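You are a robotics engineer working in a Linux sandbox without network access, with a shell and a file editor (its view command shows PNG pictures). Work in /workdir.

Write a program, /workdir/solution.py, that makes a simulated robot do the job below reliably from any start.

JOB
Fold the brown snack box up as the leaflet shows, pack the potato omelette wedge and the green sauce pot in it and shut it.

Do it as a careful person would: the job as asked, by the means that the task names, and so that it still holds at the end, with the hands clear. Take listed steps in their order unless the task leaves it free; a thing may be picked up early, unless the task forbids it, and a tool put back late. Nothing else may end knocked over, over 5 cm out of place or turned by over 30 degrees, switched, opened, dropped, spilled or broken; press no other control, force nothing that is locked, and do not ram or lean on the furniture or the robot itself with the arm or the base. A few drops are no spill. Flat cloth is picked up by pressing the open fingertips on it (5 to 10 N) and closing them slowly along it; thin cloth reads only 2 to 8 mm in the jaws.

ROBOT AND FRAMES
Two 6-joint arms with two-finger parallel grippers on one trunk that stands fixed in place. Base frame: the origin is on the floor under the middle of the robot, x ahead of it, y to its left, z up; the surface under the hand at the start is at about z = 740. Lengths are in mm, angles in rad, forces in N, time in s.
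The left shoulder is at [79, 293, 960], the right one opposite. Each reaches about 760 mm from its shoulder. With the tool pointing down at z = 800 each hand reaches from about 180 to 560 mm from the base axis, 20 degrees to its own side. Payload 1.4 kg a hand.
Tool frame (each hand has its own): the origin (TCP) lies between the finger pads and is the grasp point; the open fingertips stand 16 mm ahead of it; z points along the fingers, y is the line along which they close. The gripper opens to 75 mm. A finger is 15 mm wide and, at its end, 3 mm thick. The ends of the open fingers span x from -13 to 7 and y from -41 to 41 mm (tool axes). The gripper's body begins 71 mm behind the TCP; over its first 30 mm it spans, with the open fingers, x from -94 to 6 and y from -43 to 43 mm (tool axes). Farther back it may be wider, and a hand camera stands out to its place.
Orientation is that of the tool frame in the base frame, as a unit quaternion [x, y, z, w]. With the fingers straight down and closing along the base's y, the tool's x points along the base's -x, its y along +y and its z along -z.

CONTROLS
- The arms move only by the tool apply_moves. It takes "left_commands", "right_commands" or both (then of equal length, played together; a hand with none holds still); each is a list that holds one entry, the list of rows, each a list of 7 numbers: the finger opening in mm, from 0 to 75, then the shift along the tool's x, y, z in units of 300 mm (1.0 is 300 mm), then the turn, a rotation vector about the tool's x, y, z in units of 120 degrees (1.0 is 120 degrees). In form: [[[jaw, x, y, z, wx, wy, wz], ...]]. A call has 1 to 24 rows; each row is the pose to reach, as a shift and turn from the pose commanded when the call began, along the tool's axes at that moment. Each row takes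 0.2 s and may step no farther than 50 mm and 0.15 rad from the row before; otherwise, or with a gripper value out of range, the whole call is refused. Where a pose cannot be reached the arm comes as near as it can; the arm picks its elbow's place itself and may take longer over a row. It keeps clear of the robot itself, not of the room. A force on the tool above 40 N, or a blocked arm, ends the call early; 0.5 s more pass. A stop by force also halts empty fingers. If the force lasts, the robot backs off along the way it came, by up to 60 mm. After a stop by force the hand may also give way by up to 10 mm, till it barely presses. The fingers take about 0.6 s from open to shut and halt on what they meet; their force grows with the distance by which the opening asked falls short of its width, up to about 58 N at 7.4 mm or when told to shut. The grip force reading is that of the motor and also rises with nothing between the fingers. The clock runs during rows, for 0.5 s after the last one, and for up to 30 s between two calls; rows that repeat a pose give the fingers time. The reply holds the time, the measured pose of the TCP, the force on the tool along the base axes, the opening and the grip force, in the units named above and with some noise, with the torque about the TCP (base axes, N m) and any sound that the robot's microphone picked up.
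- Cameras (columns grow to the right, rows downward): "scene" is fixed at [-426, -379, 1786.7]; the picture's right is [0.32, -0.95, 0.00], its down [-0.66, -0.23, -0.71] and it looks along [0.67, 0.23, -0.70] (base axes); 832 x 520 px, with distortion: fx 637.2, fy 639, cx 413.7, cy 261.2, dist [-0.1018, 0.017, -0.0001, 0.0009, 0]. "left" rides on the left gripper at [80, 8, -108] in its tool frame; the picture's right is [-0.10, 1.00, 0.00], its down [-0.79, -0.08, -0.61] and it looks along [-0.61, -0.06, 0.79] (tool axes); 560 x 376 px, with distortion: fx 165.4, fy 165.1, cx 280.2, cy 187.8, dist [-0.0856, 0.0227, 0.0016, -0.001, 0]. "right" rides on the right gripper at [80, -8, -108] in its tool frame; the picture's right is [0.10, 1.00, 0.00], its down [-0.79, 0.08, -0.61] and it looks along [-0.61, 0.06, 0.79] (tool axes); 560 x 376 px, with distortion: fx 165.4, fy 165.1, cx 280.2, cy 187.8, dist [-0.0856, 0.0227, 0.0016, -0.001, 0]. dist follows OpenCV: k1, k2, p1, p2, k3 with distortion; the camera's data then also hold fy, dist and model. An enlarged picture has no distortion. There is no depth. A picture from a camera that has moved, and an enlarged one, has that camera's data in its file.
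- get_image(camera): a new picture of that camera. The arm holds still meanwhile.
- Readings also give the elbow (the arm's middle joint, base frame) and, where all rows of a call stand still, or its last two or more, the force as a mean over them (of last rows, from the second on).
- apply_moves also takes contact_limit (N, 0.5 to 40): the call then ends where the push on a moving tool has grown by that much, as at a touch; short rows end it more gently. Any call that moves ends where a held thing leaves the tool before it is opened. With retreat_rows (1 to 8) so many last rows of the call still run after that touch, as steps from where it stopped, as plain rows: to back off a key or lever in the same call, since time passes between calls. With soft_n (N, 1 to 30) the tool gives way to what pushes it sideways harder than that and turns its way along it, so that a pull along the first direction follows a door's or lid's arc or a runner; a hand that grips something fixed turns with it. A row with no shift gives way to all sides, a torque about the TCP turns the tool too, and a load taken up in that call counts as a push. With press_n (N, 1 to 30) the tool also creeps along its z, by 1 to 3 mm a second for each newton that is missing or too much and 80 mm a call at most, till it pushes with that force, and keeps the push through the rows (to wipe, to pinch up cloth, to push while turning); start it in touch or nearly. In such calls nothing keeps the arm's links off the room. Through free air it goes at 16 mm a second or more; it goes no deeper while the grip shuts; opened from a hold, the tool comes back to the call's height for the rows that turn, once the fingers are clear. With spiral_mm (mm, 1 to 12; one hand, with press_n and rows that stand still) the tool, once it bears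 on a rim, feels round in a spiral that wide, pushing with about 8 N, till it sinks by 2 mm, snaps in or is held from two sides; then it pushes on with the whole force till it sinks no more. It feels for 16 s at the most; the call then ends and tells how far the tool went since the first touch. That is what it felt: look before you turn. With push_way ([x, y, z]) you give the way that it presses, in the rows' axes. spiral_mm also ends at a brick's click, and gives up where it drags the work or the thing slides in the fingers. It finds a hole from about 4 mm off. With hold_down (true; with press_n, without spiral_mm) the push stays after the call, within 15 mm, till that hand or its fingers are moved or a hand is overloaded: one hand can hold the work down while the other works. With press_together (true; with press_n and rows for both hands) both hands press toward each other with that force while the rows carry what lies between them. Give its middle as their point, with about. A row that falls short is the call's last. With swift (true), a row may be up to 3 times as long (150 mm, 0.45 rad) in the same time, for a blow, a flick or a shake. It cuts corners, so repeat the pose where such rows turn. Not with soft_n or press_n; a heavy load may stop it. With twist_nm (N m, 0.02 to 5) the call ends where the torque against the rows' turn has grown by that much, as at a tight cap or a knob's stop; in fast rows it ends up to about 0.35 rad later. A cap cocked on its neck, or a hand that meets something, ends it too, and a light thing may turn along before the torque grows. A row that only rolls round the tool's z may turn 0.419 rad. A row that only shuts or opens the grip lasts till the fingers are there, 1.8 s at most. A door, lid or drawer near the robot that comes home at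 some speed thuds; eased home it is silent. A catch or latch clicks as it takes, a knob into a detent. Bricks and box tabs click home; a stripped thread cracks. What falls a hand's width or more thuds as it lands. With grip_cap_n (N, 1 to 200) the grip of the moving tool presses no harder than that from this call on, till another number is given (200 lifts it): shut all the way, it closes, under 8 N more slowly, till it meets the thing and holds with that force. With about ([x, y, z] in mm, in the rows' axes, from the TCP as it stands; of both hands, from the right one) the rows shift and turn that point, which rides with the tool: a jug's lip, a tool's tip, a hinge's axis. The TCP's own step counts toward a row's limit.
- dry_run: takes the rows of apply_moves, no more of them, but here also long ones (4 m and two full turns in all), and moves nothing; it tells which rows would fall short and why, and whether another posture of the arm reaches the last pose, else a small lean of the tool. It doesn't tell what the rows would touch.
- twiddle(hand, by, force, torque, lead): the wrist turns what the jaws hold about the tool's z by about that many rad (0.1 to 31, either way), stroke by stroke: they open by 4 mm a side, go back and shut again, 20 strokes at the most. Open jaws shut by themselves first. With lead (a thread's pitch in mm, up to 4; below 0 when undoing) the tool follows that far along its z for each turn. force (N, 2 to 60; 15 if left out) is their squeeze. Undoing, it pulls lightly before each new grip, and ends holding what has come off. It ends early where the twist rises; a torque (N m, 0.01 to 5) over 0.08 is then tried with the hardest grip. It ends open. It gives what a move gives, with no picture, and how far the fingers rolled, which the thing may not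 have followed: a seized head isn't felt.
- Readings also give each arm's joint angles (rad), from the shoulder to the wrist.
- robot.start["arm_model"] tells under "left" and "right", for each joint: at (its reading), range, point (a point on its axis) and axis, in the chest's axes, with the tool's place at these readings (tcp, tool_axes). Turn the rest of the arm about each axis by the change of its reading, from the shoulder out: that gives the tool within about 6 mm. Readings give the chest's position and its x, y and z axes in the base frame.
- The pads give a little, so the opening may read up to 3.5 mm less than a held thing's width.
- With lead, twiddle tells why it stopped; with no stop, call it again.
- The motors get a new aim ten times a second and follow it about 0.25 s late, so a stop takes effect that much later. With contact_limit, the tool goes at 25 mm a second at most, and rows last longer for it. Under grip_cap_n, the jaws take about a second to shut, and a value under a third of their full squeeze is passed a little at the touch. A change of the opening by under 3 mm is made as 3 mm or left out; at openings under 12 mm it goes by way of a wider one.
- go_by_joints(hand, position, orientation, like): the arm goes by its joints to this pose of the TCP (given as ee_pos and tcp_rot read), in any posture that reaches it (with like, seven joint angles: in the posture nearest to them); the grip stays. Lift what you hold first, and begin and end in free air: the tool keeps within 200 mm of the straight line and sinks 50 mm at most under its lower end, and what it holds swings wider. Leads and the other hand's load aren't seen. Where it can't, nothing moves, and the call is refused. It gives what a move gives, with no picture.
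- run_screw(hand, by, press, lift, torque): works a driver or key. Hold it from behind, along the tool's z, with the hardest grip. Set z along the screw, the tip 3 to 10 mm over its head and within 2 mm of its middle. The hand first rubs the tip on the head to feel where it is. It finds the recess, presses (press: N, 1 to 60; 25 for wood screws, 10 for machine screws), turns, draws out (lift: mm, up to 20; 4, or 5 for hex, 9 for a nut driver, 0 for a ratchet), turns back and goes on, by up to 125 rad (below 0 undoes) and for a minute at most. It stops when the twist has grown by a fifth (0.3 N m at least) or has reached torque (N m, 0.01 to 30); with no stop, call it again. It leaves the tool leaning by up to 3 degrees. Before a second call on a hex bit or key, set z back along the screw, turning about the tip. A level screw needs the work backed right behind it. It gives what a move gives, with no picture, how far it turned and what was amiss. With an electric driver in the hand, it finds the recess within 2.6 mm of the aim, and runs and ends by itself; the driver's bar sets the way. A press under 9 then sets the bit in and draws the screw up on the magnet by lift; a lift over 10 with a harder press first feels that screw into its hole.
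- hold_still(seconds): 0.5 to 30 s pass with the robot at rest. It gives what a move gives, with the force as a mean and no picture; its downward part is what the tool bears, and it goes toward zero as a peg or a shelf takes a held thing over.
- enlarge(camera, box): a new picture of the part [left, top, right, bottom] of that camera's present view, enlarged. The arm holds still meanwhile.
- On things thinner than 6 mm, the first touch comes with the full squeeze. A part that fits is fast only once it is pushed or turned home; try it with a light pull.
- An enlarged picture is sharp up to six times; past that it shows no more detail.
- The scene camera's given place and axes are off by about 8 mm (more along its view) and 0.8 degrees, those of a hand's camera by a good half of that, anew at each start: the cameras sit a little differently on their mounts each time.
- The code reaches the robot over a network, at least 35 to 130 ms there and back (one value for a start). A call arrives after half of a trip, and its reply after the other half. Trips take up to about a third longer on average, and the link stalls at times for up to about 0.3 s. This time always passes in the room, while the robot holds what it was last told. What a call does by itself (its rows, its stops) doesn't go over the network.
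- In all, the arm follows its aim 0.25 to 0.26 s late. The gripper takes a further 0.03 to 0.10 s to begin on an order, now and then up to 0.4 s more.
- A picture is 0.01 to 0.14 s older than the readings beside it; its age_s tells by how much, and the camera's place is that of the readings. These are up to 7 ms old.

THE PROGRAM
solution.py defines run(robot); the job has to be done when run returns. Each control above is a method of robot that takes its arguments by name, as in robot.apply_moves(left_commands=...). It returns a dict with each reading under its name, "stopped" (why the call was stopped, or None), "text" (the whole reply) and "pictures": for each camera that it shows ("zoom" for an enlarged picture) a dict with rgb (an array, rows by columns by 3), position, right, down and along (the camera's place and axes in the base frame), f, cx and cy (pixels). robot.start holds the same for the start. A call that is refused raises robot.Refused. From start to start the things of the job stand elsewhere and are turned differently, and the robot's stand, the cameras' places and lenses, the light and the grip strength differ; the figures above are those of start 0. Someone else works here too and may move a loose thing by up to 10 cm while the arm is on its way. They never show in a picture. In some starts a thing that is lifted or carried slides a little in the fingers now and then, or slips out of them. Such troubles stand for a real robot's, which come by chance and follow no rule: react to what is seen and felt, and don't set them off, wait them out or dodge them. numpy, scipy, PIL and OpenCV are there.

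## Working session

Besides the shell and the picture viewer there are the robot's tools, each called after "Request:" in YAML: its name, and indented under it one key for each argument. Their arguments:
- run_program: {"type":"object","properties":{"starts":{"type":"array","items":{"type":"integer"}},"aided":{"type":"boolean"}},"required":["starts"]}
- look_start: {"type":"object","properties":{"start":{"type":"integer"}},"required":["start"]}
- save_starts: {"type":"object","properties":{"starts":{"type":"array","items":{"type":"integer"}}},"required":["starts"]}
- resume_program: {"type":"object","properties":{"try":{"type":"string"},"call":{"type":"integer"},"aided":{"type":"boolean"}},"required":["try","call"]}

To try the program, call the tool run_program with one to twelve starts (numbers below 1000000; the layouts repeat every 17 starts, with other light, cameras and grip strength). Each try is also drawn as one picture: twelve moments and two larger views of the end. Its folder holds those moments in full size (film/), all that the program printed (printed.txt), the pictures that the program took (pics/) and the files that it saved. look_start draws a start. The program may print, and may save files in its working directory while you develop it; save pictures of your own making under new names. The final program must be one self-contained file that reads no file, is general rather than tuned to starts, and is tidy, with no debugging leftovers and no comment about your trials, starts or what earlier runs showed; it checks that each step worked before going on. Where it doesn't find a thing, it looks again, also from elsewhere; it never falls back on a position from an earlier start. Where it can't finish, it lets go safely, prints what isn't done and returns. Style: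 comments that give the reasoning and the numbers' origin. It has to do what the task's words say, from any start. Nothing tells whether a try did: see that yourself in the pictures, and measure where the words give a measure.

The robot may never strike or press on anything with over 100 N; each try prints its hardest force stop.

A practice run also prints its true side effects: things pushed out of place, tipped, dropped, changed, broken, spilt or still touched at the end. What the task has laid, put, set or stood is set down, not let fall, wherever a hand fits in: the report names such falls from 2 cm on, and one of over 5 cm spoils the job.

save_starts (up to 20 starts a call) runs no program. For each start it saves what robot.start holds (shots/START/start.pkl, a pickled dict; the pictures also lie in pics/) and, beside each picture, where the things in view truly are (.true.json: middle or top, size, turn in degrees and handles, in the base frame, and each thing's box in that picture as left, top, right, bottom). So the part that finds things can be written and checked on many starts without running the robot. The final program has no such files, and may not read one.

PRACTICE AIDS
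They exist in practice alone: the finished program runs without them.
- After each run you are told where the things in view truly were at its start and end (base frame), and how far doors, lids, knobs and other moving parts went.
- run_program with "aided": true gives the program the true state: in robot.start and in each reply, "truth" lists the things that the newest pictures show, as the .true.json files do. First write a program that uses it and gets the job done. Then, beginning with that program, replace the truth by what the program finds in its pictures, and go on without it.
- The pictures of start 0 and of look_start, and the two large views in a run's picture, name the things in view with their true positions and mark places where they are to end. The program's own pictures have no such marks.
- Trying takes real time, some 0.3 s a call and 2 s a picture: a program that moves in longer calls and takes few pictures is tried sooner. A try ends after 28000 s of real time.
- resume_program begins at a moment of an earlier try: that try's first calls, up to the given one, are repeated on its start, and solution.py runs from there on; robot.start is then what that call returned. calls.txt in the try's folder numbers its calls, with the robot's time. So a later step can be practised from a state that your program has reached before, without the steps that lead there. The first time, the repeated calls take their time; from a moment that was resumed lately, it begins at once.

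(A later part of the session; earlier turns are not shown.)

View /workdir/runs/054_start32/film.png

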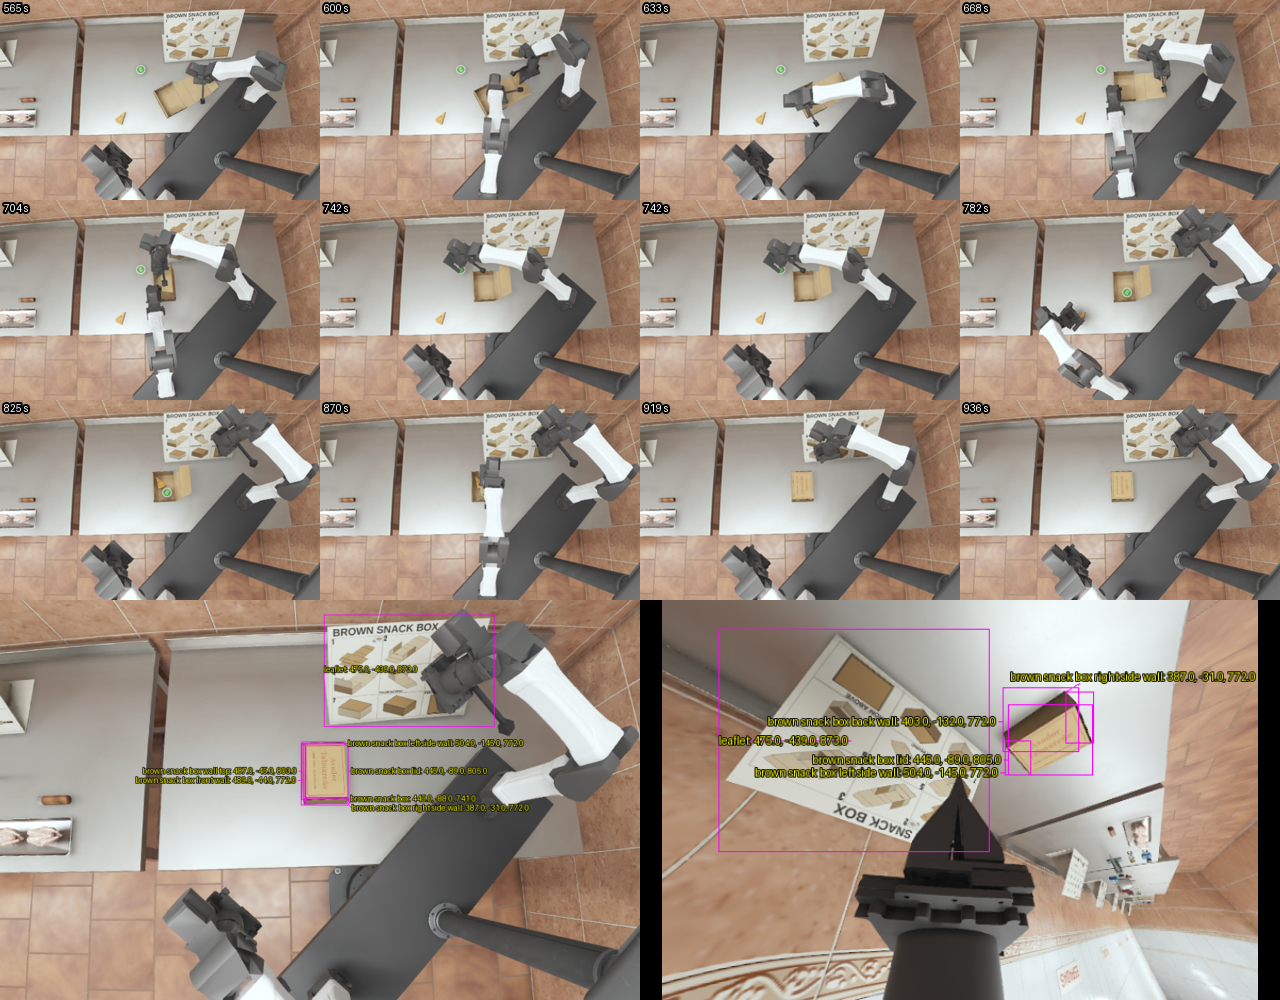

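```bash
cd /workdir; cat runs/054_start32/log.txt | cut -c1-220 | head -90; ls runs/054_start32 runs/054_start32/film
```

```text
== 348 t818 lower_lid | wall+=90 wall-=90 ear+=90 ear-=90 front=94 top=88 inner=92 back=63 lid=6 flap=102 | true wall+=90 wall-=90 ear+=90 ear-=90 front=94 top=88 inner=92 back=63 lid=6 flap=102
  plan left room 30 cpu 0 z[ 0.6 -0.4 -0.7]x[-0.5 -0.9  0. ] z[ 0.   0.6 -0.8]x[-1.  0.  0.]
  352 see [] 1 102/126 [446.8 -93.7 -44. ] [438 -94 -44 t0] {'front': '94/90', 'flap': '102/96'} 
    353 lower_lid l [-3. 65. 45.] err [-3. -1. -5.] jaw 0 | wall+=89 wall-=89 ear+=90 ear-=90 front=90 top=84 inner=95 back=65 lid=4 flap=96 [435 -97 -43 t0]
  355 see [] 1 95/159 [446.9 -95.8 -43.5] [435 -97 -43 t0] {'front': '94/90', 'flap': '102/96'} 
    357 lower_lid r [ -0. -10. 135.] err [-0. -1.  1.] jaw 0 | ear-=91 back=93 lid=24 [434 -100 -42 t14]
    358 lower_lid r [  2. -40. 158.] err [ 2. -1. -1.] jaw 0 |  [438 -93 -45 t0]
    359 lower_lid l [ -1. 108.  68.] err [-1.  3. -2.] jaw 0 |  [438 -93 -45 t0]
  366 see ['back', 'lid', 'flap'] 2 317/423 [446.6 -93.6 -44.8] [438 -93 -45 t0] {'flap': '100/96'} 
== 366 t862 tuck_flap | wall+=90 wall-=89 ear+=90 ear-=89 front=91 top=88 inner=92 back=94 lid=23 flap=100 | true wall+=89 wall-=89 ear+=90 ear-=90 front=90 top=84 inner=95 back=93 lid=24 flap=96
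  plan left room 29 cpu 0 z[ 0.5  0.1 -0.9]x[-0.9  0.1 -0.5]
  368 see [] 1 120/146 [447.3 -92.3 -44.8] [438 -93 -45 t0]  
    369 tuck_flap l [ -1.  -4. 147.] err [-1.  3.  4.] jaw 25 | lid=23 flap=130 [445 -89 -44 t0]
    370 tuck_flap l [-1. 38. 77.] err [-1.  2.  1.] jaw 23 | lid=72 flap=145 [446 -87 -45 t0]
    371 tuck_flap l [-1. 43. 85.] err [-1.  1. -4.] jaw 50 | lid=70 flap=111 [445 -88 -44 t0]
    372 tuck_flap l [-24.  70. 112.] err [-2.  1. -6.] jaw 50 | flap=105 [445 -88 -44 t0]
  377 see ['back', 'lid'] 2 437/465 [453.9 -88.8 -44.7] [445 -88 -44 t0] {'flap': '99/105'} 
== 377 t890 press_lid | wall+=90 wall-=89 ear+=90 ear-=89 front=90 top=88 inner=92 back=93 lid=71 flap=99 | true wall+=89 wall-=89 ear+=90 ear-=90 front=90 top=84 inner=96 back=94 lid=70 flap=105
  plan right room 22 cpu 0 z[ 0.  0. -1.]x[1. 0. 0.]
  381 see [] 1 168/176 [455.2 -88.2 -44.7] [445 -88 -44 t0] {'top': '88/84', 'flap': '99/105'} 
    383 press_lid r [-1. 34. 66.] err [-1.  7.  7.] jaw 0 | lid=84 flap=120 [445 -88 -44 t0]
    384 press_lid r [-1. 34. 66.] err [-1.  7.  7.] jaw 0 |  [445 -88 -44 t0]
    385 press_lid r [-1. 34. 66.] err [-1.  7.  6.] jaw 0 |  [445 -88 -44 t0]
    386 press_lid r [-1. 34. 65.] err [-1.  7.  6.] jaw 0 |  [445 -88 -44 t0]
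    387 let_up r [-0. 27. 69.] err [-0.  0.  2.] jaw 0 | lid=85 flap=116 [445 -88 -44 t0]
    388 withdraw r [ -0.  27. 144.] err [-0. -0. -3.] jaw 0 | flap=112 [445 -88 -44 t0]
  394 see ['back', 'lid'] 2 398/403 [454.5 -88.4 -44.5] [445 -88 -44 t0] {'flap': '99/111'} 
== 394 t929 None | wall+=90 wall-=89 ear+=90 ear-=89 front=90 top=87 inner=92 back=92 lid=85 flap=99 | true wall+=89 wall-=89 ear+=90 ear-=90 front=90 top=84 inner=96 back=92 lid=85 flap=111
    395 let_go l [-137.  -81.  144.] err [-1.  0. -2.] jaw 0 | flap=111 [445 -88 -44 t0]
    396 withdraw l [-209.  -60.  167.] err [ 0.  1. -1.] jaw 0 |  [445 -88 -44 t0]
== 397 t936 None | wall+=90 wall-=89 ear+=90 ear-=89 front=90 top=87 inner=92 back=92 lid=85 flap=99 | true wall+=89 wall-=89 ear+=90 ear-=90 front=90 top=84 inner=96 back=92 lid=85 flap=111
runs/054_start32:
calls.txt
film
film.png
log.txt
pics
printed.txt
rec.pkl
solution.py
state348.pkl
state366.pkl
state377.pkl
state394.pkl
state397.pkl

runs/054_start32/film:
00_565s.png
01_600s.png
02_633s.png
03_668s.png
04_704s.png
05_742s.png
06_742s.png
07_782s.png
08_825s.png
09_870s.png
10_919s.png
11_936s.png
```

```bash
cd /workdir; tail -3 runs/045*/log.txt | cut -c1-260; tail -3 runs/049_start2/log.txt | cut -c1-260; ls runs/054_start32/pics | tail -12; cat src/v.py; cat lg
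```

```text
    433 withdraw r [  2.   5. 149.] err [ 2.  1. -2.] jaw 0 |  [442 -84 -43 t0]
  441 see ['lid'] 2 391/484 [450.4 -82.7 -42.5] [442 -84 -43 t0] {'flap': '90/103'} 
== 441 t980 None | wall+=90 wall-=89 ear+=90 ear-=90 front=90 top=85 inner=94 back=91 lid=88 flap=103 | true wall+=90 wall-=89 ear+=90 ear-=90 front=90 top=85 inner=94 back=91 lid=88 flap=103
  613 see [] 6 1406/1433 [521.  -31.2 -18.1] [520 -29 -18 t0] {'flap': '81/99'} 
== 613 t1395 None | wall+=92 wall-=90 ear+=90 ear-=90 front=91 top=88 inner=92 back=91 lid=89 flap=81 | true wall+=90 wall-=91 ear+=90 ear-=90 front=90 top=84 inner=95 back=90 lid=92 flap=99
== 613 t1395 None | wall+=92 wall-=90 ear+=90 ear-=90 front=91 top=88 inner=92 back=91 lid=89 flap=81 | true wall+=90 wall-=91 ear+=90 ear-=90 front=90 top=84 inner=95 back=90 lid=92 flap=99
421_left.json
421_left.png
429_left.json
429_left.png
431_left.json
431_left.png
435_right.json
435_right.png
447_left.json
447_left.png
449_left.json
449_left.png
# python v.py run n [n...] : overlay of the fitted model (blue all, red silhouette) on the pictures of those records
exec(open('/workdir/src/ld.py').read())
armd,R=records(sys.argv[1]); ims=[]
for n in sys.argv[2:]:
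  for r in R:
    if r['n']==int(n) and 'after' in r:
        j,V=replay(armd,r); j.set_state(r['after'].copy())
        for v in V[:3]:
            im=draw(j,v,None,3); P=v.pixels(apply(inv(v.camera())@j.box,np.concatenate(panel_corners(j.angles))))*3
            lo=np.clip(P.min(0)-40,0,None).astype(int); hi=(P.max(0)+40).astype(int); im=im[lo[1]:hi[1],lo[0]:hi[0]]
            k=min(640/im.shape[1],480/im.shape[0]); im=cv2.resize(im,None,fx=k,fy=k,interpolation=cv2.INTER_AREA); o=np.zeros((480,640,3),'u1'); o[:im.shape[0],:im.shape[1]]=im[:480,:640]; cv2.putText(o,n,(4,20),0,.7,(0,255,255),2); ims.append(o)
while len(ims)%2: ims.append(ims[0]*0)
cv2.imwrite('/workdir/v.png',np.vstack([np.hstack(ims[i:i+2]) for i in range(0,len(ims),2)]))
#!/bin/bash
# lg run from to : compact log lines with call numbers in range
awk -v a=$2 -v b=$3 '{for(i=1;i<=2;i++) if($i ~ /^[0-9]+$/){n=$i;break}} n>=a && n<=b' /workdir/runs/$1/log.txt | sed 's/  */ /g; s/\. / /g; s/\.]/]/g; s/\[ /[/g; s/ t0]/]/; s/ | true.*//' | cut -c1-${4:-170}
```

Request:
resume_program:
  try: "049_start2"
  call: 469
  aided: true

```text
start 2: the program ran to its end; ended at 1198 s after 46 calls; force stops 0; side effects: none; picture: runs/055_start2/film.png
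truly, at the start (base frame, mm): brown snack box middle [471.0, -155.0, 741.0], turned -172.0 degrees; potato omelette wedge middle [572.0, 141.0, 752.0], turned 125.0 degrees; brown snack box inside top [471.0, -156.0, 742.0], turned -172.0 degrees; green sauce pot middle [442.0, 67.0, 752.0], turned 43.0 degrees; brown snack box right side wall middle [360.0, -170.0, 741.0], turned to -0.0 degrees (shut 90.0, open 0.0); brown snack box right ear middle [348.0, -82.0, 741.0], turned to -0.0 degrees (shut 90.0, open 0.0); brown snack box back wall middle [484.0, -247.0, 741.0], turned to -0.0 degrees (shut 90.0, open 0.0); brown snack box front wall middle [458.0, -62.0, 741.0], turned to -0.0 degrees (shut 90.0, open 0.0); brown snack box lid middle [496.0, -336.0, 741.0], turned to -0.0 degrees (shut 90.0, open 0.0); brown snack box wall top middle [454.0, -29.0, 741.0], turned to -0.0 degrees (shut 90.0, open 0.0); brown snack box inner wall middle [449.0, 3.0, 741.0], turned to -0.0 degrees (shut 90.0, open 0.0); brown snack box left side wall middle [582.0, -139.0, 741.0], turned to -0.0 degrees (shut 90.0, open 0.0); brown snack box lid flap middle [507.0, -420.0, 741.0], turned to 0.0 degrees (shut 90.0, open 0.0); brown snack box left ear middle [569.0, -51.0, 741.0], turned to -0.0 degrees (shut 90.0, open 0.0); raw quail middle [471.0, 728.0, 771.0], turned -87.0 degrees
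truly, at the end (base frame, mm): brown snack box middle [505.0, -81.0, 741.0], turned 146.0 degrees; brown snack box back wall middle [470.0, -132.0, 772.0], turned to 90.8 degrees (shut 90.0, open 0.0); brown snack box lid middle [503.0, -83.0, 799.0], turned to 92.8 degrees (shut 90.0, open 0.0); brown snack box right side wall middle [438.0, -35.0, 772.0], turned to 90.2 degrees (shut 90.0, open 0.0); brown snack box left side wall middle [572.0, -126.0, 772.0], turned to 90.1 degrees (shut 90.0, open 0.0); brown snack box wall top middle [538.0, -31.0, 803.0], turned to 84.3 degrees (shut 90.0, open 0.0)
truly, parts that move: brown snack box right side wall turns from 90 (shut) to 0 (open) degrees: -0 at the start, -0 to 152 on the way, 90.2 at the end; brown snack box right ear turns from 90 (shut) to 0 (open) degrees: -0 at the start, -26.1 to 162.9 on the way, 89.7 at the end; brown snack box back wall turns from 90 (shut) to 0 (open) degrees: -0 at the start, -0.7 to 91.4 on the way, 90.8 at the end; brown snack box front wall turns from 90 (shut) to 0 (open) degrees: -0 at the start, -0.1 to 90.5 on the way, 89.6 at the end; brown snack box lid turns from 90 (shut) to 0 (open) degrees: -0 at the start, -0.1 to 92.8 on the way, 92.8 at the end; brown snack box wall top turns from 90 (shut) to 0 (open) degrees: -0 at the start, -0 to 88.3 on the way, 84.3 at the end; brown snack box inner wall turns from 90 (shut) to 0 (open) degrees: -0 at the start, -0 to 106.8 on the way, 95 at the end; brown snack box left side wall turns from 90 (shut) to 0 (open) degrees: -0 at the start, -0 to 153.1 on the way, 90.1 at the end
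Done.
t1198 n515 lower_lid,tuck_flap,press_lid,None,None
```

```bash
cd /workdir/src; cat b_arm.py e_strokes.py
```

```text
# ------------------------------------------------------------------ the arms

JOINTS = [0, 1, 3, 4, 5, 6]  # the third of the seven readings is a joint that this arm lacks
TIP = pose([0, 0, 16])  # the fingertips from the TCP
CAMERA = pose([80, 0, -124])  # the hand camera from the fingertips
# The joints' servos: stiffness (N m per rad) and the lead that overcomes their friction (rad).
STIFFNESS = np.array([80, 80, 80, 10, 10, 10])
FRICTION = np.array([5, 11, 11, 7, 4, 5]) / 1000
# What the motor readings miss, as the hand cameras show it: bending (rad per N m), and play that
# is taken up against the last motion and by the arm's weight (rad).
BENDING = np.array([0, .52, .42, 6, 1.1, 0]) / 1000
PLAY = np.array([2.6, .74, .15, .43, 1, 1]) / 1000
SAG = np.array([0, 2.2, 0, 2.8, 3.8, 0]) / 1000
LINK_KG = np.array([1.47, .98, .47, .35, .6])
# The spread of the errors that are new at each start: joint zeros, the camera's mount (shift, turn)
# and the arm's foot (shift, tilt).
ERROR_SPREAD = np.array([.01, .01, .01, .03, .03, .05] + [4] * 3 + [.005] * 3 + [8, 4, 2.5, .004, .004, 1e-4])


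class Arm:
    """Kinematics of one arm, its estimated errors, and what it was last told."""

    def __init__(self, name, start):
        model, chest = start['arm_model'][name], np.array([0, 0, 960])
        self.name, self.side = name, 1 if name == 'left' else -1
        self.q0 = np.array(model['at'])[JOINTS]
        self.points = np.array(model['point'])[JOINTS] + chest
        self.axes = unit(np.array(model['axis'])[JOINTS])
        self.low, self.high = np.array(model['range'])[JOINTS].T
        self.tips0 = pose(model['tcp'] + chest, nearest_rotation(model['tool_axes'])) @ TIP
        self.errors = np.zeros(len(ERROR_SPREAD))
        self.view = self.card = None  # its camera's last picture, and the card's colour in that camera
        self.way = np.zeros(6)  # which way each joint last turned, -1 to 1
        self.read(start)
        self.jaw = self.opening
        self.restart()

    def read(self, reply):
        x, y, z, w = unit(reply[self.name + '_tcp_rot'])
        vector = unit([x, y, z]) * 2 * math.atan2(norm([x, y, z]), w)
        self.reading = pose(reply[self.name + '_ee_pos'], rot(vector)) @ TIP
        self.q = np.array(reply[self.name + '_joint angles'])[JOINTS]
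        self.opening = reply[self.name + '_opening']

    def restart(self):
        """Go on from where the arm is."""
        self.command, self.q_aim, self.aim = self.reading, self.q.copy(), self.tips()
        self.push, self.anchored = np.zeros(3), False

    def nominal(self, q):
        """The fingertips' pose and the joints' points and axes, as the robot reckons them."""
        R, t, points, axes_now = np.eye(3), np.zeros(3), np.empty((6, 3)), np.empty((6, 3))
        for i in range(6):
            points[i], axes_now[i] = R @ self.points[i] + t, R @ self.axes[i]
            R = R @ rot(self.axes[i] * (q[i] - self.q0[i]))
            t = points[i] - R @ self.points[i]
        return pose(t, R) @ self.tips0, points, axes_now

    def slack(self, q, way):
        """How far the links have turned beyond the motors."""
        T, P, A = self.nominal(q)
        centres = np.array([*(P[1:4] + P[2:5]) / 2, P[5], apply(T, [-35, 0, -106])])
        load = np.zeros(6)
        for i in range(1, 6):
            lever = LINK_KG[i - 1:] @ (centres[i - 1:] - P[i])
            load[i] = .00981 * (lever[0] * A[i, 1] - lever[1] * A[i, 0])
        return BENDING * load + SAG * np.tanh(load / .15) - PLAY * way

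    def foot(self, errors):
        # The stand gives under the arm: on average 2 mm down and 0.015 rad of tilt.
        return pose(errors[12:15] - 2 * UP) @ about(self.points[0], errors[15:] + [0, -.015, 0])

    def real(self, q, errors=None, slack=None):
        """As nominal, but where things truly are."""
        errors = self.errors if errors is None else errors
        T, P, A = self.nominal(q + errors[:6] + (self.slack(q, self.way) if slack is None else slack))
        T[:3, 3] -= 1.65 * (unit(P[2] - P[1]) + unit(P[3] - P[2]))  # both long links are that much short
        foot = self.foot(errors)
        return foot @ T, apply(foot, P), A @ foot[:3, :3].T

    def tips(self):
        """Where the fingertips are now."""
        return self.real(self.q)[0] @ inv(self.nominal(self.q)[0]) @ self.reading

    def joints_near(self, T, q):
        """Damped Newton steps from q to the joints for the true pose T; and the miss (1 rad as 200 mm)."""
        for _ in range(20):
            now, P, A = self.real(q)
            miss = np.r_[T[:3, 3] - now[:3, 3], 200 * rot_vector(T[:3, :3] @ now[:3, :3].T)]
            if norm(miss) < .05:
                break
            J = np.c_[np.cross(A, now[:3, 3] - P), 200 * A].T
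            step = np.linalg.solve(J.T @ J + 25 * np.eye(6), J.T @ miss)
            q = np.clip(q + step * min(1, .5 / (abs(step).max() + 1e-9)), self.low, self.high)
        return q, norm(miss)

    def command_for(self, q, push):
        """The pose to ask for so that the soft joints come to q and the fingertips push as given."""
        T, P, A = self.nominal(q)
        torque = np.cross(A, T[:3, 3] - P) @ push / 1000
        return self.nominal(q + self.way * FRICTION + torque / STIFFNESS)[0]

    def posture(self, T):
        """In closed form, for any array of poses: the joints, the reach to spare (mm), and points on the links.

        The lengths are those of the robot's arm model: upper arm, forearm and the wrist's offsets.
        """
        foot, shoulder, upper, fore = self.foot(self.errors), np.array([*self.points[0][:2], 960]), 262.3, 250.6
        T = inv(foot) @ T
        x, z = T[..., :3, 0], T[..., :3, 2]
        wrist = T[..., :3, 3] - 44 * x - 182.3 * z
        out = unit((wrist - shoulder) * [1, 1, 0])
        pitch = np.arctan2((z * out).sum(-1), z[..., 2]) % (2 * np.pi)
        swing = np.arcsin(np.clip((z * np.cross(UP, out)).sum(-1), -1, 1))
        link = np.cos(pitch)[..., None] * out - np.sin(pitch)[..., None] * UP
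        roll = np.arctan2((x * np.cross(z, link)).sum(-1), (x * link).sum(-1))
        far = ((wrist - shoulder) * out).sum(-1) - 20 - 74 * np.sin(pitch)
        high = wrist[..., 2] - shoulder[2] - 74 * np.cos(pitch)
        span = np.hypot(far, high)
        bend = np.arccos(np.clip((span ** 2 - upper ** 2 - fore ** 2) / (2 * upper * fore), -1, 1))
        lift = np.arctan2(far, high) - np.arctan2(fore * np.sin(bend), upper + fore * np.cos(bend))
        q = np.stack([-self.side * np.arctan2(out[..., 1], out[..., 0]), lift, bend + .24, pitch - lift - bend - .24,
                      np.pi / 2 + self.side * swing, -self.side * roll], -1) - self.errors[:6]
        spare = np.minimum(upper + fore - 6 - span, (np.minimum(q - self.low, self.high - q).min(-1) - .05) * 200)
        root = shoulder + 20 * out
        elbow = root + upper * (out * np.sin(lift)[..., None] + UP * np.cos(lift)[..., None])
        end = root + out * far[..., None] + UP * high[..., None]
        links = [wrist - 40 * link, wrist - 70 * link, end, (end + wrist) / 2 - 25 * link]
        links += [elbow + (end - elbow) * t for t in (0, .2, .4, .6, .8)]
        return q, spare, apply(foot, np.stack(links, -2))


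class Rig:
    """Moves the arms along true poses."""

    def __init__(self, robot):
        self.robot, self.heard = robot, ''
        self.load = None  # while a thing is in the air: the arm, the thing, and the pose in which it was taken
        self.arms = [Arm(name, robot.start) for name in HANDS]

    def other(self, arm):
        return self.arms[arm is self.arms[0]]

    def take(self, reply):
        self.heard += ' '.join(line for line in reply['text'].split('\n') if 'heard' in line)
        for arm in self.arms:
            arm.read(reply)

    def wait(self, seconds):
        self.take(self.robot.hold_still(seconds=seconds))

    def anchor(self, arm):
        """Rows count from the commanded pose, which is not reported; go_by_joints sets it to a known one."""
        T = arm.command @ inv(TIP)
        vector = rot_vector(T[:3, :3])
        quaternion = [*(unit(vector) * math.sin(norm(vector) / 2)).tolist(), math.cos(norm(vector) / 2)]
        try:
            self.take(self.robot.go_by_joints(hand=arm.name, position=T[:3, 3].tolist(), orientation=quaternion,
                                              like=np.insert(arm.q, 2, 0).tolist()))
        except self.robot.Refused:
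            return
        arm.anchored = True

    def go(self, arm, path, **options):
        self.go_together({arm: path}, **options)

    def go_together(self, paths, step=20, twist=.1, hold=1, **options):
        """Follow paths of equal length. A waypoint is a pose, or (pose, jaw) or (pose, jaw, push).

        A row takes 0.2 s, so step (mm) and twist (rad) set the speed; hold repeats the last row.
        """
        rows, before = {arm: [] for arm in paths}, {arm: (arm.aim, arm.q_aim, arm.push) for arm in paths}
        for waypoints in zip(*paths.values()):
            waypoints = [w if isinstance(w, tuple) else (w,) for w in waypoints]
            longest = np.max([distance(arm.aim, w[0]) for arm, w in zip(paths, waypoints)], 0)
            count = max(1, math.ceil((longest / [step, twist]).max() - .01))
            for arm, w in zip(paths, waypoints):
                jaw = w[1] if len(w) > 1 else arm.jaw
                push = w[2] if len(w) > 2 else np.zeros(3)
                for part in np.arange(1, count + 1) / count:
                    q, miss = arm.joints_near(between(arm.aim, w[0], part), arm.q_aim)
                    if miss > 25:
                        for own, state in before.items():
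                            own.aim, own.q_aim, own.push = state
                        raise Setback(f'the {arm.name} hand cannot reach its way')
                    arm.way, arm.q_aim = np.clip(arm.way + (q - arm.q_aim) / .002, -1, 1), q
                    command = arm.command_for(q, arm.push + (push - arm.push) * part)
                    rows[arm].append((command, arm.jaw + (jaw - arm.jaw) * part))
                arm.aim, arm.jaw, arm.push = w[0], jaw, push
        self.play(rows, hold, options)

    def play(self, rows, hold, options):
        """Cut the rows to the robot's limits (50 mm and 0.15 rad a row, 24 rows a call) and send them."""
        short, last = {arm: [] for arm in rows}, {arm: arm.command for arm in rows}
        for row in zip(*rows.values()):
            longest = np.max([distance(last[arm] @ inv(TIP), T @ inv(TIP)) for arm, (T, _) in zip(rows, row)], 0)
            count = max(1, math.ceil((longest / [46, .14]).max()))
            for arm, (T, jaw) in zip(rows, row):
                short[arm] += [(between(last[arm], T, (i + 1) / count), jaw) for i in range(count)]
                last[arm] = T
        for own in short.values():
            own += own[-1:] * hold
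        size = math.ceil(len(own) / math.ceil(len(own) / 24))
        for first in range(0, len(own), size):
            stop = self.send({arm: own[first:first + size] for arm, own in short.items()}, options)
            if 'left the tool' in stop and not self.load:
                # That was only card sliding between the fingers. Both arms' commands were reset, so both go on.
                done = first + int(re.search(r'row (\d+)', stop)[1]) - 1
                rest = {arm: short.get(arm, [(arm.command, arm.jaw)] * len(own))[done:] for arm in self.arms}
                for arm in self.arms:
                    arm.command, arm.anchored = arm.reading, False
                return self.play(rest, 0, options)
            if stop:
                self.load = None if 'left the tool' in stop else self.load
                self.abort(f'a move fell short ({stop})')

    def send(self, rows, options):
        """One call; gives the reason if it was cut short."""
        commands = {}
        for arm, own in rows.items():
            moves = [(TIP @ inv(arm.command) @ T @ inv(TIP), jaw) for T, jaw in own]
            commands[arm.name + '_commands'] = [[
                np.r_[np.clip(jaw, 0, 75), D[:3, 3] / 300, rot_vector(D[:3, :3]) / rad(120)].tolist()
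                for D, jaw in moves]]
        try:
            reply = self.robot.apply_moves(**commands, **options)
        except self.robot.Refused as why:
            return f'refused: {why}'
        self.take(reply)
        for arm, own in rows.items():
            arm.command = own[-1][0]
        return (reply['stopped'] or '').split(';')[0] or 'out of reach' * ('out of reach' in reply['text'])

    def abort(self, why):
        for arm in self.arms:
            arm.restart()
        raise Setback(why)

# ------------------------------------------------------------------ strokes, all in the box frame

FRONT_WALL = 'front', 'top', 'inner', 'ear+', 'ear-'  # the layers of the finished front wall
X_WAY, Y_WAY = np.eye(3)[:2]


def pointing(roll):
    """Fingers straight down, with the camera's side toward that bearing."""
    return axes(-UP, [cosd(roll), sind(roll), 0])


def level(rolls, leans):
    """Orientations that lean only about the closing direction, so that both fingertips stay at one height."""
    return np.array([pointing(roll) @ turn(y=lean) for roll in rolls for lean in {*leans, *np.negative(leans)}])


def leaning(*leans):
    return np.array([turn(lean * sind(way), -lean * cosd(way)) @ pointing(roll) for lean in leans
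                     for way in range(0, 360 if lean else 1, 30) for roll in range(0, 360, 30)])


# Leaning by more than about 46 degrees puts the gripper's body on the table.
ANY = leaning(0, 12, 24, 36, 46)
LEVEL = level(range(0, 360, 15), (0, 15, 28, 40))


def lean(T):
    return np.degrees(np.arccos(np.clip(-T[..., 2, 2], -1, 1)))


def lowest(R):
    """How far the shut fingertips' lowest corner lies under their middle."""
    return 5.5 * abs(R[..., 2, 0]) + 1.5 * abs(R[..., 2, 1])


def above(point, R, floor):
    """Poses at a point, raised where needed so that the fingertips stay above that height."""
    T = pose(point, R)
    T[..., 2, 3] = np.maximum(T[..., 2, 3], floor + lowest(R))
    return T


def finger_edges(T, jaw):
    """Points on the long edges of both fingers, 31 on each, 2 mm apart from the tip back."""
    z = np.arange(0, 62, 2.0)
    thick, far, near = np.interp(z, [0, 30, 72], [2, 7, 23]), -np.interp(z, [0, 45, 62], [5, 45, 65]), 6 + 0 * z
    return apply(T, np.concatenate([np.c_[x, side * (jaw / 2 + y), -z] for side in (1, -1)
                                    for x, y in ((near, thick), (far, .6 * thick), (near, 0 * z), (far, 0 * z))]))


def to_touch(T, jaw, name, angles, way):
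    """Slide poses along a way till the fingers just touch the panel's outside; and how far up the finger."""
    frame = panel_frames(angles)[name]
    X, local = apply(inv(frame), finger_edges(T, jaw)), way @ frame[:3, :3]
    slide = -X[..., 2] / local[2]
    spot = X[..., :2] + slide[..., None] * local[:2]
    slide[~((spot > OUTLINES[name].min(0) - 1) & (spot < OUTLINES[name].max(0) + 1)).all(-1)] = -99
< truncated lines 297-298 >
... shift(T, np.where(far > -99, far, 0)[..., None] * way), slide.argmax(-1) % 31 * 2.0


def holds(spots, states, jaw=50, R=LEVEL):
    """Open fingertips come down on a flat panel and pin it to the table."""
    T = np.concatenate([above([x, y, 0], R, CARD) for x, y in spots])
    return Strokes([shift(T, 75 * UP)] + [T] * (len(states) - 1), jaw, states, cost=.1 * lean(T))


def slides(angles):
    """Upright fingers meet the card with their pads, which grip it a little better than the table does.

    The narrower the panel under them, the more easily it turns; so both stand along a narrow one if they can.
    """
    narrow = [(x, y, 90) for y in (-93, 93) for x in (0, -30, 30)] + [(0, -267, 90), (112, 0, 0), (-112, 0, 0)]
    options = [(x, y, roll + k + side, abs(k) / 15) for x, y, roll in narrow for k in range(-30, 31, 15) for side in (0, 180)]
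    options += [(0, y, roll, 5) for y in (0, -180) for roll in range(0, 360, 15)]
    T = np.array([pose([x, y, CARD], pointing(roll)) for x, y, roll, _ in options])
    return Strokes([shift(T, 75 * UP), T], 70, [angles] * 2, cost=[option[3] for option in options])


def wall_handles(name, *states):
    """The fingers take a standing wall by its upper half, and leave along themselves when the creases are as last given."""
    if name == 'front':
        R, spots = level((0, 180), (0, 20, 33, 45)), [(x, 59.5, 37) for x in (-50, -30, -10, 10, 30, 50)]
    else:
        side = 1 if name == 'wall+' else -1
        R = turn(y=side * (90 - states[0][name])) @ level((90, -90), (0, 15, 28, 40))
        spots = apply(panel_frames(states[0])[name], [(117 * side, y, CARD / 2) for y in (-35, -10, 15, 30)])
    T = np.concatenate([pose(spot, R) for spot in spots])
    steps = [shift(T, 55 * UP), shift(T, 28 * UP)] + [T] * len(states) + [T @ pose(-k * UP) for k in (25, 50)]
    return Strokes(steps, 32, [states[0]] * 2 + [*states] + [states[-1]] * 2, FRONT_WALL if name == 'front' else (name,), .1 * lean(T))


def pinches(name, angles, tilt):
    """One open finger beside the panel's edge and one behind its crease; then the hand tips up about the latter."""
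    crease, width = crease_frame(name)
    # The inner wall's bend is shared by two creases, so it needs more of it to stay up.
    tops = (46, 42) if name == 'inner' and angles['ear+'] < 45 else (46, 42, 37, 31, 25)
    options = [(y, roll, top) for y in (0, -25, 25) for roll in (90, -90) for top in tops]
    paths = []
    for y, roll, top in options:
        T = pose([width + 3.5 - 37.5, y, CARD / 2], turn(y=tilt) @ pointing(roll))
        paths.append([shift(T, 75 * UP), T] + [about([width - 66, y, 0], [0, -rad(k), 0]) @ T for k in (top / 2, top)])
    return Strokes(np.swapaxes(crease @ np.array(paths), 0, 1), 75, [angles] * 4, (name,),
                   [abs(y) / 25 + (46 - top) / 3 for y, _, top in options])


def fold_pose(name, angles, along, R):
    """Shut fingertips behind a panel, a little under its free edge; and the way out of the panel there."""
    crease, width = crease_frame(name)
    crease, angle = panel_frames(angles)[PANELS[name][0]] @ crease, angles[name]
    radial, bite = np.array([cosd(angle), 0, sind(angle)]), np.interp(angle, [15, 55, 90], [8, 10, 15])
    point = apply(crease, [0, along, CARD / 2] + width * radial - bite * (UP if angle < 80 else radial))
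    out = crease[:3, :3] @ ([1, 0, 0] if angle < 115 else [sind(angle), 0, -cosd(angle)])
    return to_touch(above(point, R, 2), 0, name, angles, out)[0], out


def folds(name, angles, along, peak):
    """The fingertips slide under a lifted panel's edge and push it over; their flank must not overhang that edge."""
    out = crease_frame(name)[0][:3, 0]
    X = finger_edges(above([0, 0, -99], ANY, 0), 0)
    overhang = np.subtract(*(np.where(X[..., 2] < z, -X @ out, -99).max(1) for z in (16, 4)))
    R, overhang = ANY[overhang < 2.6], overhang[overhang < 2.6]
    states = [{**angles, name: k} for k in np.maximum([0, 0, 50, 90, 125, peak], angles[name])]
    T = [fold_pose(name, state, along, R)[0] for state in states]
    return Strokes([shift(T[0], 60 * UP + 15 * out)] + T[1:], 0, states, (name,), .05 * lean(R) + 2 * overhang)


def ear_pose(name, angles, R):
    """Shut fingertips behind an ear, low down: higher up they would lean over it and jam it."""
    frame = panel_frames(angles)[name]
    out = unit(-frame[:3, 2] * [1, 1, 0])
    return *to_touch(pose(apply(frame, [105 if name == 'ear+' else -105, 101.6, 0]), R), 0, name, angles, out), out


def ear_pushes(name, angles, peak):
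    states = [{**angles, name: k} for k in np.maximum([-99, -99, 30, 70, 110, peak], angles[name])]
    T, up_finger, out = zip(*(ear_pose(name, state, ANY) for state in states))
    return Strokes([shift(T[0], 60 * UP + 12 * out[0]), *T[1:]], 0, states, (name,),
                   .05 * lean(ANY) + .1 * np.mean(up_finger, 0))


def wall_grips(name, angles):
    """The fingers come down astride a side wall, to the table, and hold it 2 degrees short of upright."""
    side = 1 if name == 'wall+' else -1
    R = turn(y=2 * side) @ level((90, -90), (0, 15, 28, 40))
    T = np.concatenate([above([81 * side, y, 0], R, CARD) for y in (-42, -25)])
    return Strokes([shift(T, 75 * UP), T], 36, [angles] * 2, (name,), .1 * lean(T))


def front_path(angles, x, roll, sideways):
    """The rear fingertip leads the inner wall up, over the ears and down, while the other comes before the front wall.

    Gives (pose, jaw, way out of the inner wall, angles) for each step. The hand ends leaning sideways by that much.
    """
    front, bend = min(angles['front'], 80), angles['top'] + angles['inner']
    upright = min(max(bend + 10, 40), 150)
    steps = [(f, np.interp(f, [front, 84], [bend, upright])) for f in np.linspace(front, 84, 15)]
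    steps += [(np.interp(b, [55, 90, 135, 170], [84, 76, 76, 82]), b) for b in np.linspace(upright, 167, 15)[1:]]
    path = []
    for f, b in steps:
        state = {**angles, 'front': f, 'top': min(b / 4, 20), 'inner': b - min(b / 4, 20)}
        state.update({ear: max(angles[ear], f) for ear in ('ear+', 'ear-')})
        frame, total = panel_frames(state)['inner'], f + b
        point, out = apply(frame, [x, 129 + np.interp(total, [20, 100], [48, 42]), 0]), -frame[:3, 2]
        R = turn(x=-np.interp(total, [60, 120, 170], [48, 40, 0])) @ pointing(roll)
        R = R @ turn(y=sideways * np.interp(total, [60, 170], [0, 1]))
        if total < 180:
            jaw = np.interp(point[2], [45, 95], [0, 52]) if b <= upright else 52
        else:
            jaw = apply(frame, [0, 129, 0])[1] + 11 - point[1]
        jaw *= jaw >= 12  # the gripper makes smaller openings by way of a wide one
        if total < 50:
            out = unit([0, 1, -total / 50])
            point[2] = max(point[2] - np.interp(total, [20, 50], [10, 0]), 3 + lowest(R))
        T = pose(point + R[:, 1] * np.sign(R[1, 1]) * jaw / 2, R)
        T = to_touch(T, jaw, 'inner', state, out)[0] if total < 180 else shift(T, lowest(R) * UP)
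        if front + bend > 125 and b <= upright:
            # An inner wall that is already over gives no purchase, so here the front finger raises the front wall.
            frame, jaw = panel_frames(state)['front'], 66
            R, out = turn(x=f - 88) @ pointing(roll) @ turn(y=sideways), -frame[:3, 2]
            T = pose(apply(frame, [x, 112, -2]) - R[:, 1] * np.sign(R[1, 1]) * jaw / 2, R)
        path.append((T, jaw, out, state))
    return path


def front_strokes(angles, x):
    """The last step is the grip on the front wall, beside which the other hand needs room."""
    options = [(x, roll, sideways) for roll in (0, 180) for sideways in (0, 12, -12, 23, -23, 33, -33)]
    paths = [front_path(angles, *option)[::4] for option in options]
    T = [np.array([path[k][0] for path in paths]) for k in range(len(paths[0]))]
    _, jaws, _, states = zip(*paths[0])
    grip = T[-1].copy()
    grip[:, 1, 3] = 59.5
    return Strokes([shift(T[0], [0, 25, 60]), *T, grip], [0, *jaws, 6], [angles, *states, states[-1]], FRONT_WALL,
                   [abs(sideways) / 8 for *_, sideways in options], options)


def ridge_presses(angles, x):
    """The flat end of the shut fingers on the front wall's ridge, sloping so that it cannot slip off outward."""
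    tilts = [(inward, sideways, roll) for inward in (10, 20, 30) for sideways in range(-30, 31, 10) for roll in (90, -90)]
    T = pose([x, 58, 67], np.array([turn(x=a) @ turn(y=b) @ pointing(roll) for a, b, roll in tilts]))
    state = {**angles, 'front': 90, 'top': 54, 'inner': 126}
    return Strokes([shift(T, 40 * UP), T], 0, [state] * 2, FRONT_WALL + ('wall+', 'wall-'),
                   [abs(a - 20) / 3 + abs(b) / 10 for a, b, _ in tilts])


def flap_lifts(angles):
    """The standing flap is the handle by which the lid comes off the table."""
    leans = [0, 15, -15, 30, -30] * 2
    grips = pose([0, -271, CARD / 2], np.array([axes(Y_WAY, X_WAY * (1 if k < 5 else -1)) @ turn(y=a) for k, a in enumerate(leans)]))
    states = [{**angles, 'back': max(b, angles['back']), 'lid': b / 2 or angles['lid'], 'flap': angles['flap'] - .7 * b}
              for b in (0, 0, 6, 12, 18)]
    T = [panel_frames(state)['flap'] @ grips for state in states]
    return Strokes([shift(T[0], 60 * UP)] + T[1:], 30, states, ('flap', 'lid'), np.abs(leans) / 10)


def lid_pose(angles, R, along):
    """Shut fingertips on the lid's outside, that far from its crease; while it is low, under its far end."""
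    frame = panel_frames(angles)['lid']
    point, out = apply(frame, [0, -124 - along, 0]), -frame[:3, 2]
    if angles['back'] + angles['lid'] < 60:
        point, out = apply(frame, [0, -241, 0]) - 18 * UP, -Y_WAY
    return *to_touch(above(point, R, 3), 0, 'lid', angles, out), out


def lid_raises(angles):
    """Pushed from behind, the back wall's crease yields before the lid's and stops at 91 degrees."""
    stages = [(0, 0, 85)] * 2 + [(16, 8, 85), (30, 13, 85), (48, 15, 85), (70, 12, 64), (95, 10, 40)]
    states = [{**angles, 'back': back, 'lid': lid} if back > angles['back'] else angles for back, lid, _ in stages]
    T, up_finger, _ = zip(*(lid_pose(state, ANY, stage[2]) for state, stage in zip(states, stages)))
    return Strokes([shift(T[0], [0, -45, 20]), *T[1:]], 0, states, ('flap', 'lid'), .2 * np.mean(up_finger, 0) + .03 * lean(ANY))


def flap_hooks(angles):
    """The fingers come down before the flap's edge and draw it back, so that it does not hang over the opening."""
    R = ANY[lean(ANY) < 30]
    X = finger_edges(pose([0, 0, 0], R), 0)
    flank = -np.where(abs(X[..., 2] - 25) < 4, X[..., 1], 99).min(1)
    states = [{**angles, 'back': min(k, angles['back'])} for k in (99, 99, 99, 78, 68, 66 - angles['lid'] / 2)]
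    T = [pose(apply(panel_frames(state)['flap'], [0, -294.6, CARD / 2]) - 25 * UP + np.outer(flank, Y_WAY), R) for state in states]
    return Strokes([shift(T[0], [0, 12, 45]), shift(T[1], [0, 12, 0]), *T[2:]], 0, states, ('flap',), .2 * flank + .03 * lean(R))


def lid_pushes(angles, end):
    """Shut fingertips push the lid from behind until its crease is at that angle; the back wall rises first.

    They slide down the lid as they go, so that their friction keeps the box from tipping.
    """
    states = [angles] * 2 + [{**angles, 'back': back} for back in np.linspace(min(angles['back'], 91), 91, 3)[1:]]
    states += [{**angles, 'back': 91, 'lid': lid} for lid in np.linspace(angles['lid'], end, 4)[1:]]
    T, up_finger, out = zip(*(lid_pose(state, ANY, along) for state, along in zip(states, np.linspace(108, 88, 7))))
    return Strokes([shift(T[0], 20 * out[0] + 15 * UP), *T[1:]], 0, states, ('lid', 'flap', 'back', 'wall+', 'wall-'),
                   .4 * np.mean(up_finger, 0) + .03 * lean(ANY))


def front_stops(*states):
    """Shut fingertips stand before the front wall, so that the box cannot slide away from a push on its lid."""
    R = ANY[ANY[:, 1, 2] < 0]
    T = np.concatenate([to_touch(pose([x, 66, 50], R), 0, 'front', states[0], Y_WAY)[0] for x in (0, -20, 20)])
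    return Strokes([shift(T, [0, 25, 25])] + [T] * len(states), 0, [states[0], *states], FRONT_WALL,
                   abs(T[:, 0, 3]) / 8 + 8 * (T[:, 1, 2] + 1))


def corner_pose(angles, x, on_lid, on_flap, side, sideways):
    """One fingertip on the lid and one on the flap, that far from their crease, which they squeeze to 130 degrees.

    Gives the pose, the opening, and the direction from the rear fingertip to the front one.
    """
    frames = panel_frames({**angles, 'flap': 130})
    rear, front = apply(frames['lid'], [x, on_lid - 241, 0]), apply(frames['flap'], [x, -on_flap - 241, 0])
    across = unit(front - rear)
    return pose((rear + front) / 2, axes(np.cross(across, X_WAY), side * X_WAY) @ turn(y=sideways)), norm(front - rear), across


def corner_path(angles, *option):
    """Come astride the crease, squeeze it, and lead it down until the flap's edge is 20 mm below the front wall's top."""
    states = [{**angles, 'lid': lid, 'flap': 130} for lid in np.linspace(angles['lid'], 166 - angles['back'], 7)]
    T, jaws, across = zip(*(corner_pose(state, *option) for state in states))
    astride = shift(T[0], (25 - jaws[0] / 2) * across[0])
    # The front fingertip lets the flap swing forward and does not sink meanwhile, since the wall is just below it.
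    free = shift(T[-1], (jaws[0] - 50) / 2 * across[-1] + [0, 16, 4])
    tucked = {**states[-1], 'flap': angles['flap']}
    return ([astride @ pose(-50 * UP), astride, *T, free, free @ pose(-45 * UP)], [62, 62, *jaws, 50, 50],
            [angles, angles, *states, tucked, tucked])


def corner_pinches(angles):
    """With the rear fingertip farther from the crease the hand leans less at the end, but its grip is less even."""
    options = [(x, *spots, side, sideways) for x in (0, -25, 25) for spots in ((26, 26), (29, 25), (32, 24))
               for side in (1, -1) for sideways in (0, 15, -15, 30, -30)]
    paths = [corner_path(angles, *option) for option in options]
    return Strokes(np.swapaxes([path[0] for path in paths], 0, 1), paths[0][1], paths[0][2], ('lid', 'flap') + FRONT_WALL,
                   [abs(x) / 12 + abs(on_lid - 29) / 2 + abs(sideways) / 10 for x, on_lid, _, _, sideways in options], options)


def grasps(name):
    """Hand poses in a thing's frame: the fingertips 4 mm above its underside, across the wedge's straight sides."""
    rolls, height = (range(0, 360, 15), 22) if name == 'pot' else ((0, 15, -15, 180, 195, 165), 13)
    R = level(rolls, (0, 15, 28, 36, 44, 50))
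    return pose(height * UP - R[:, :, 2] * ((height - 4 - lowest(R)) / R[:, 2, 2])[:, None], R)


def rakes(top, way, angles):
    """Shut fingertips on a thing's top draw it along; with the camera to one side they can lean and reach farthest."""
    T = above(top, leaning(36, 46, 54, 61), top[2])
    return Strokes([shift(T, 50 * UP), T, shift(T, way), shift(T, way + 50 * UP)], 0, [angles] * 4, cost=.05 * lean(T))
```

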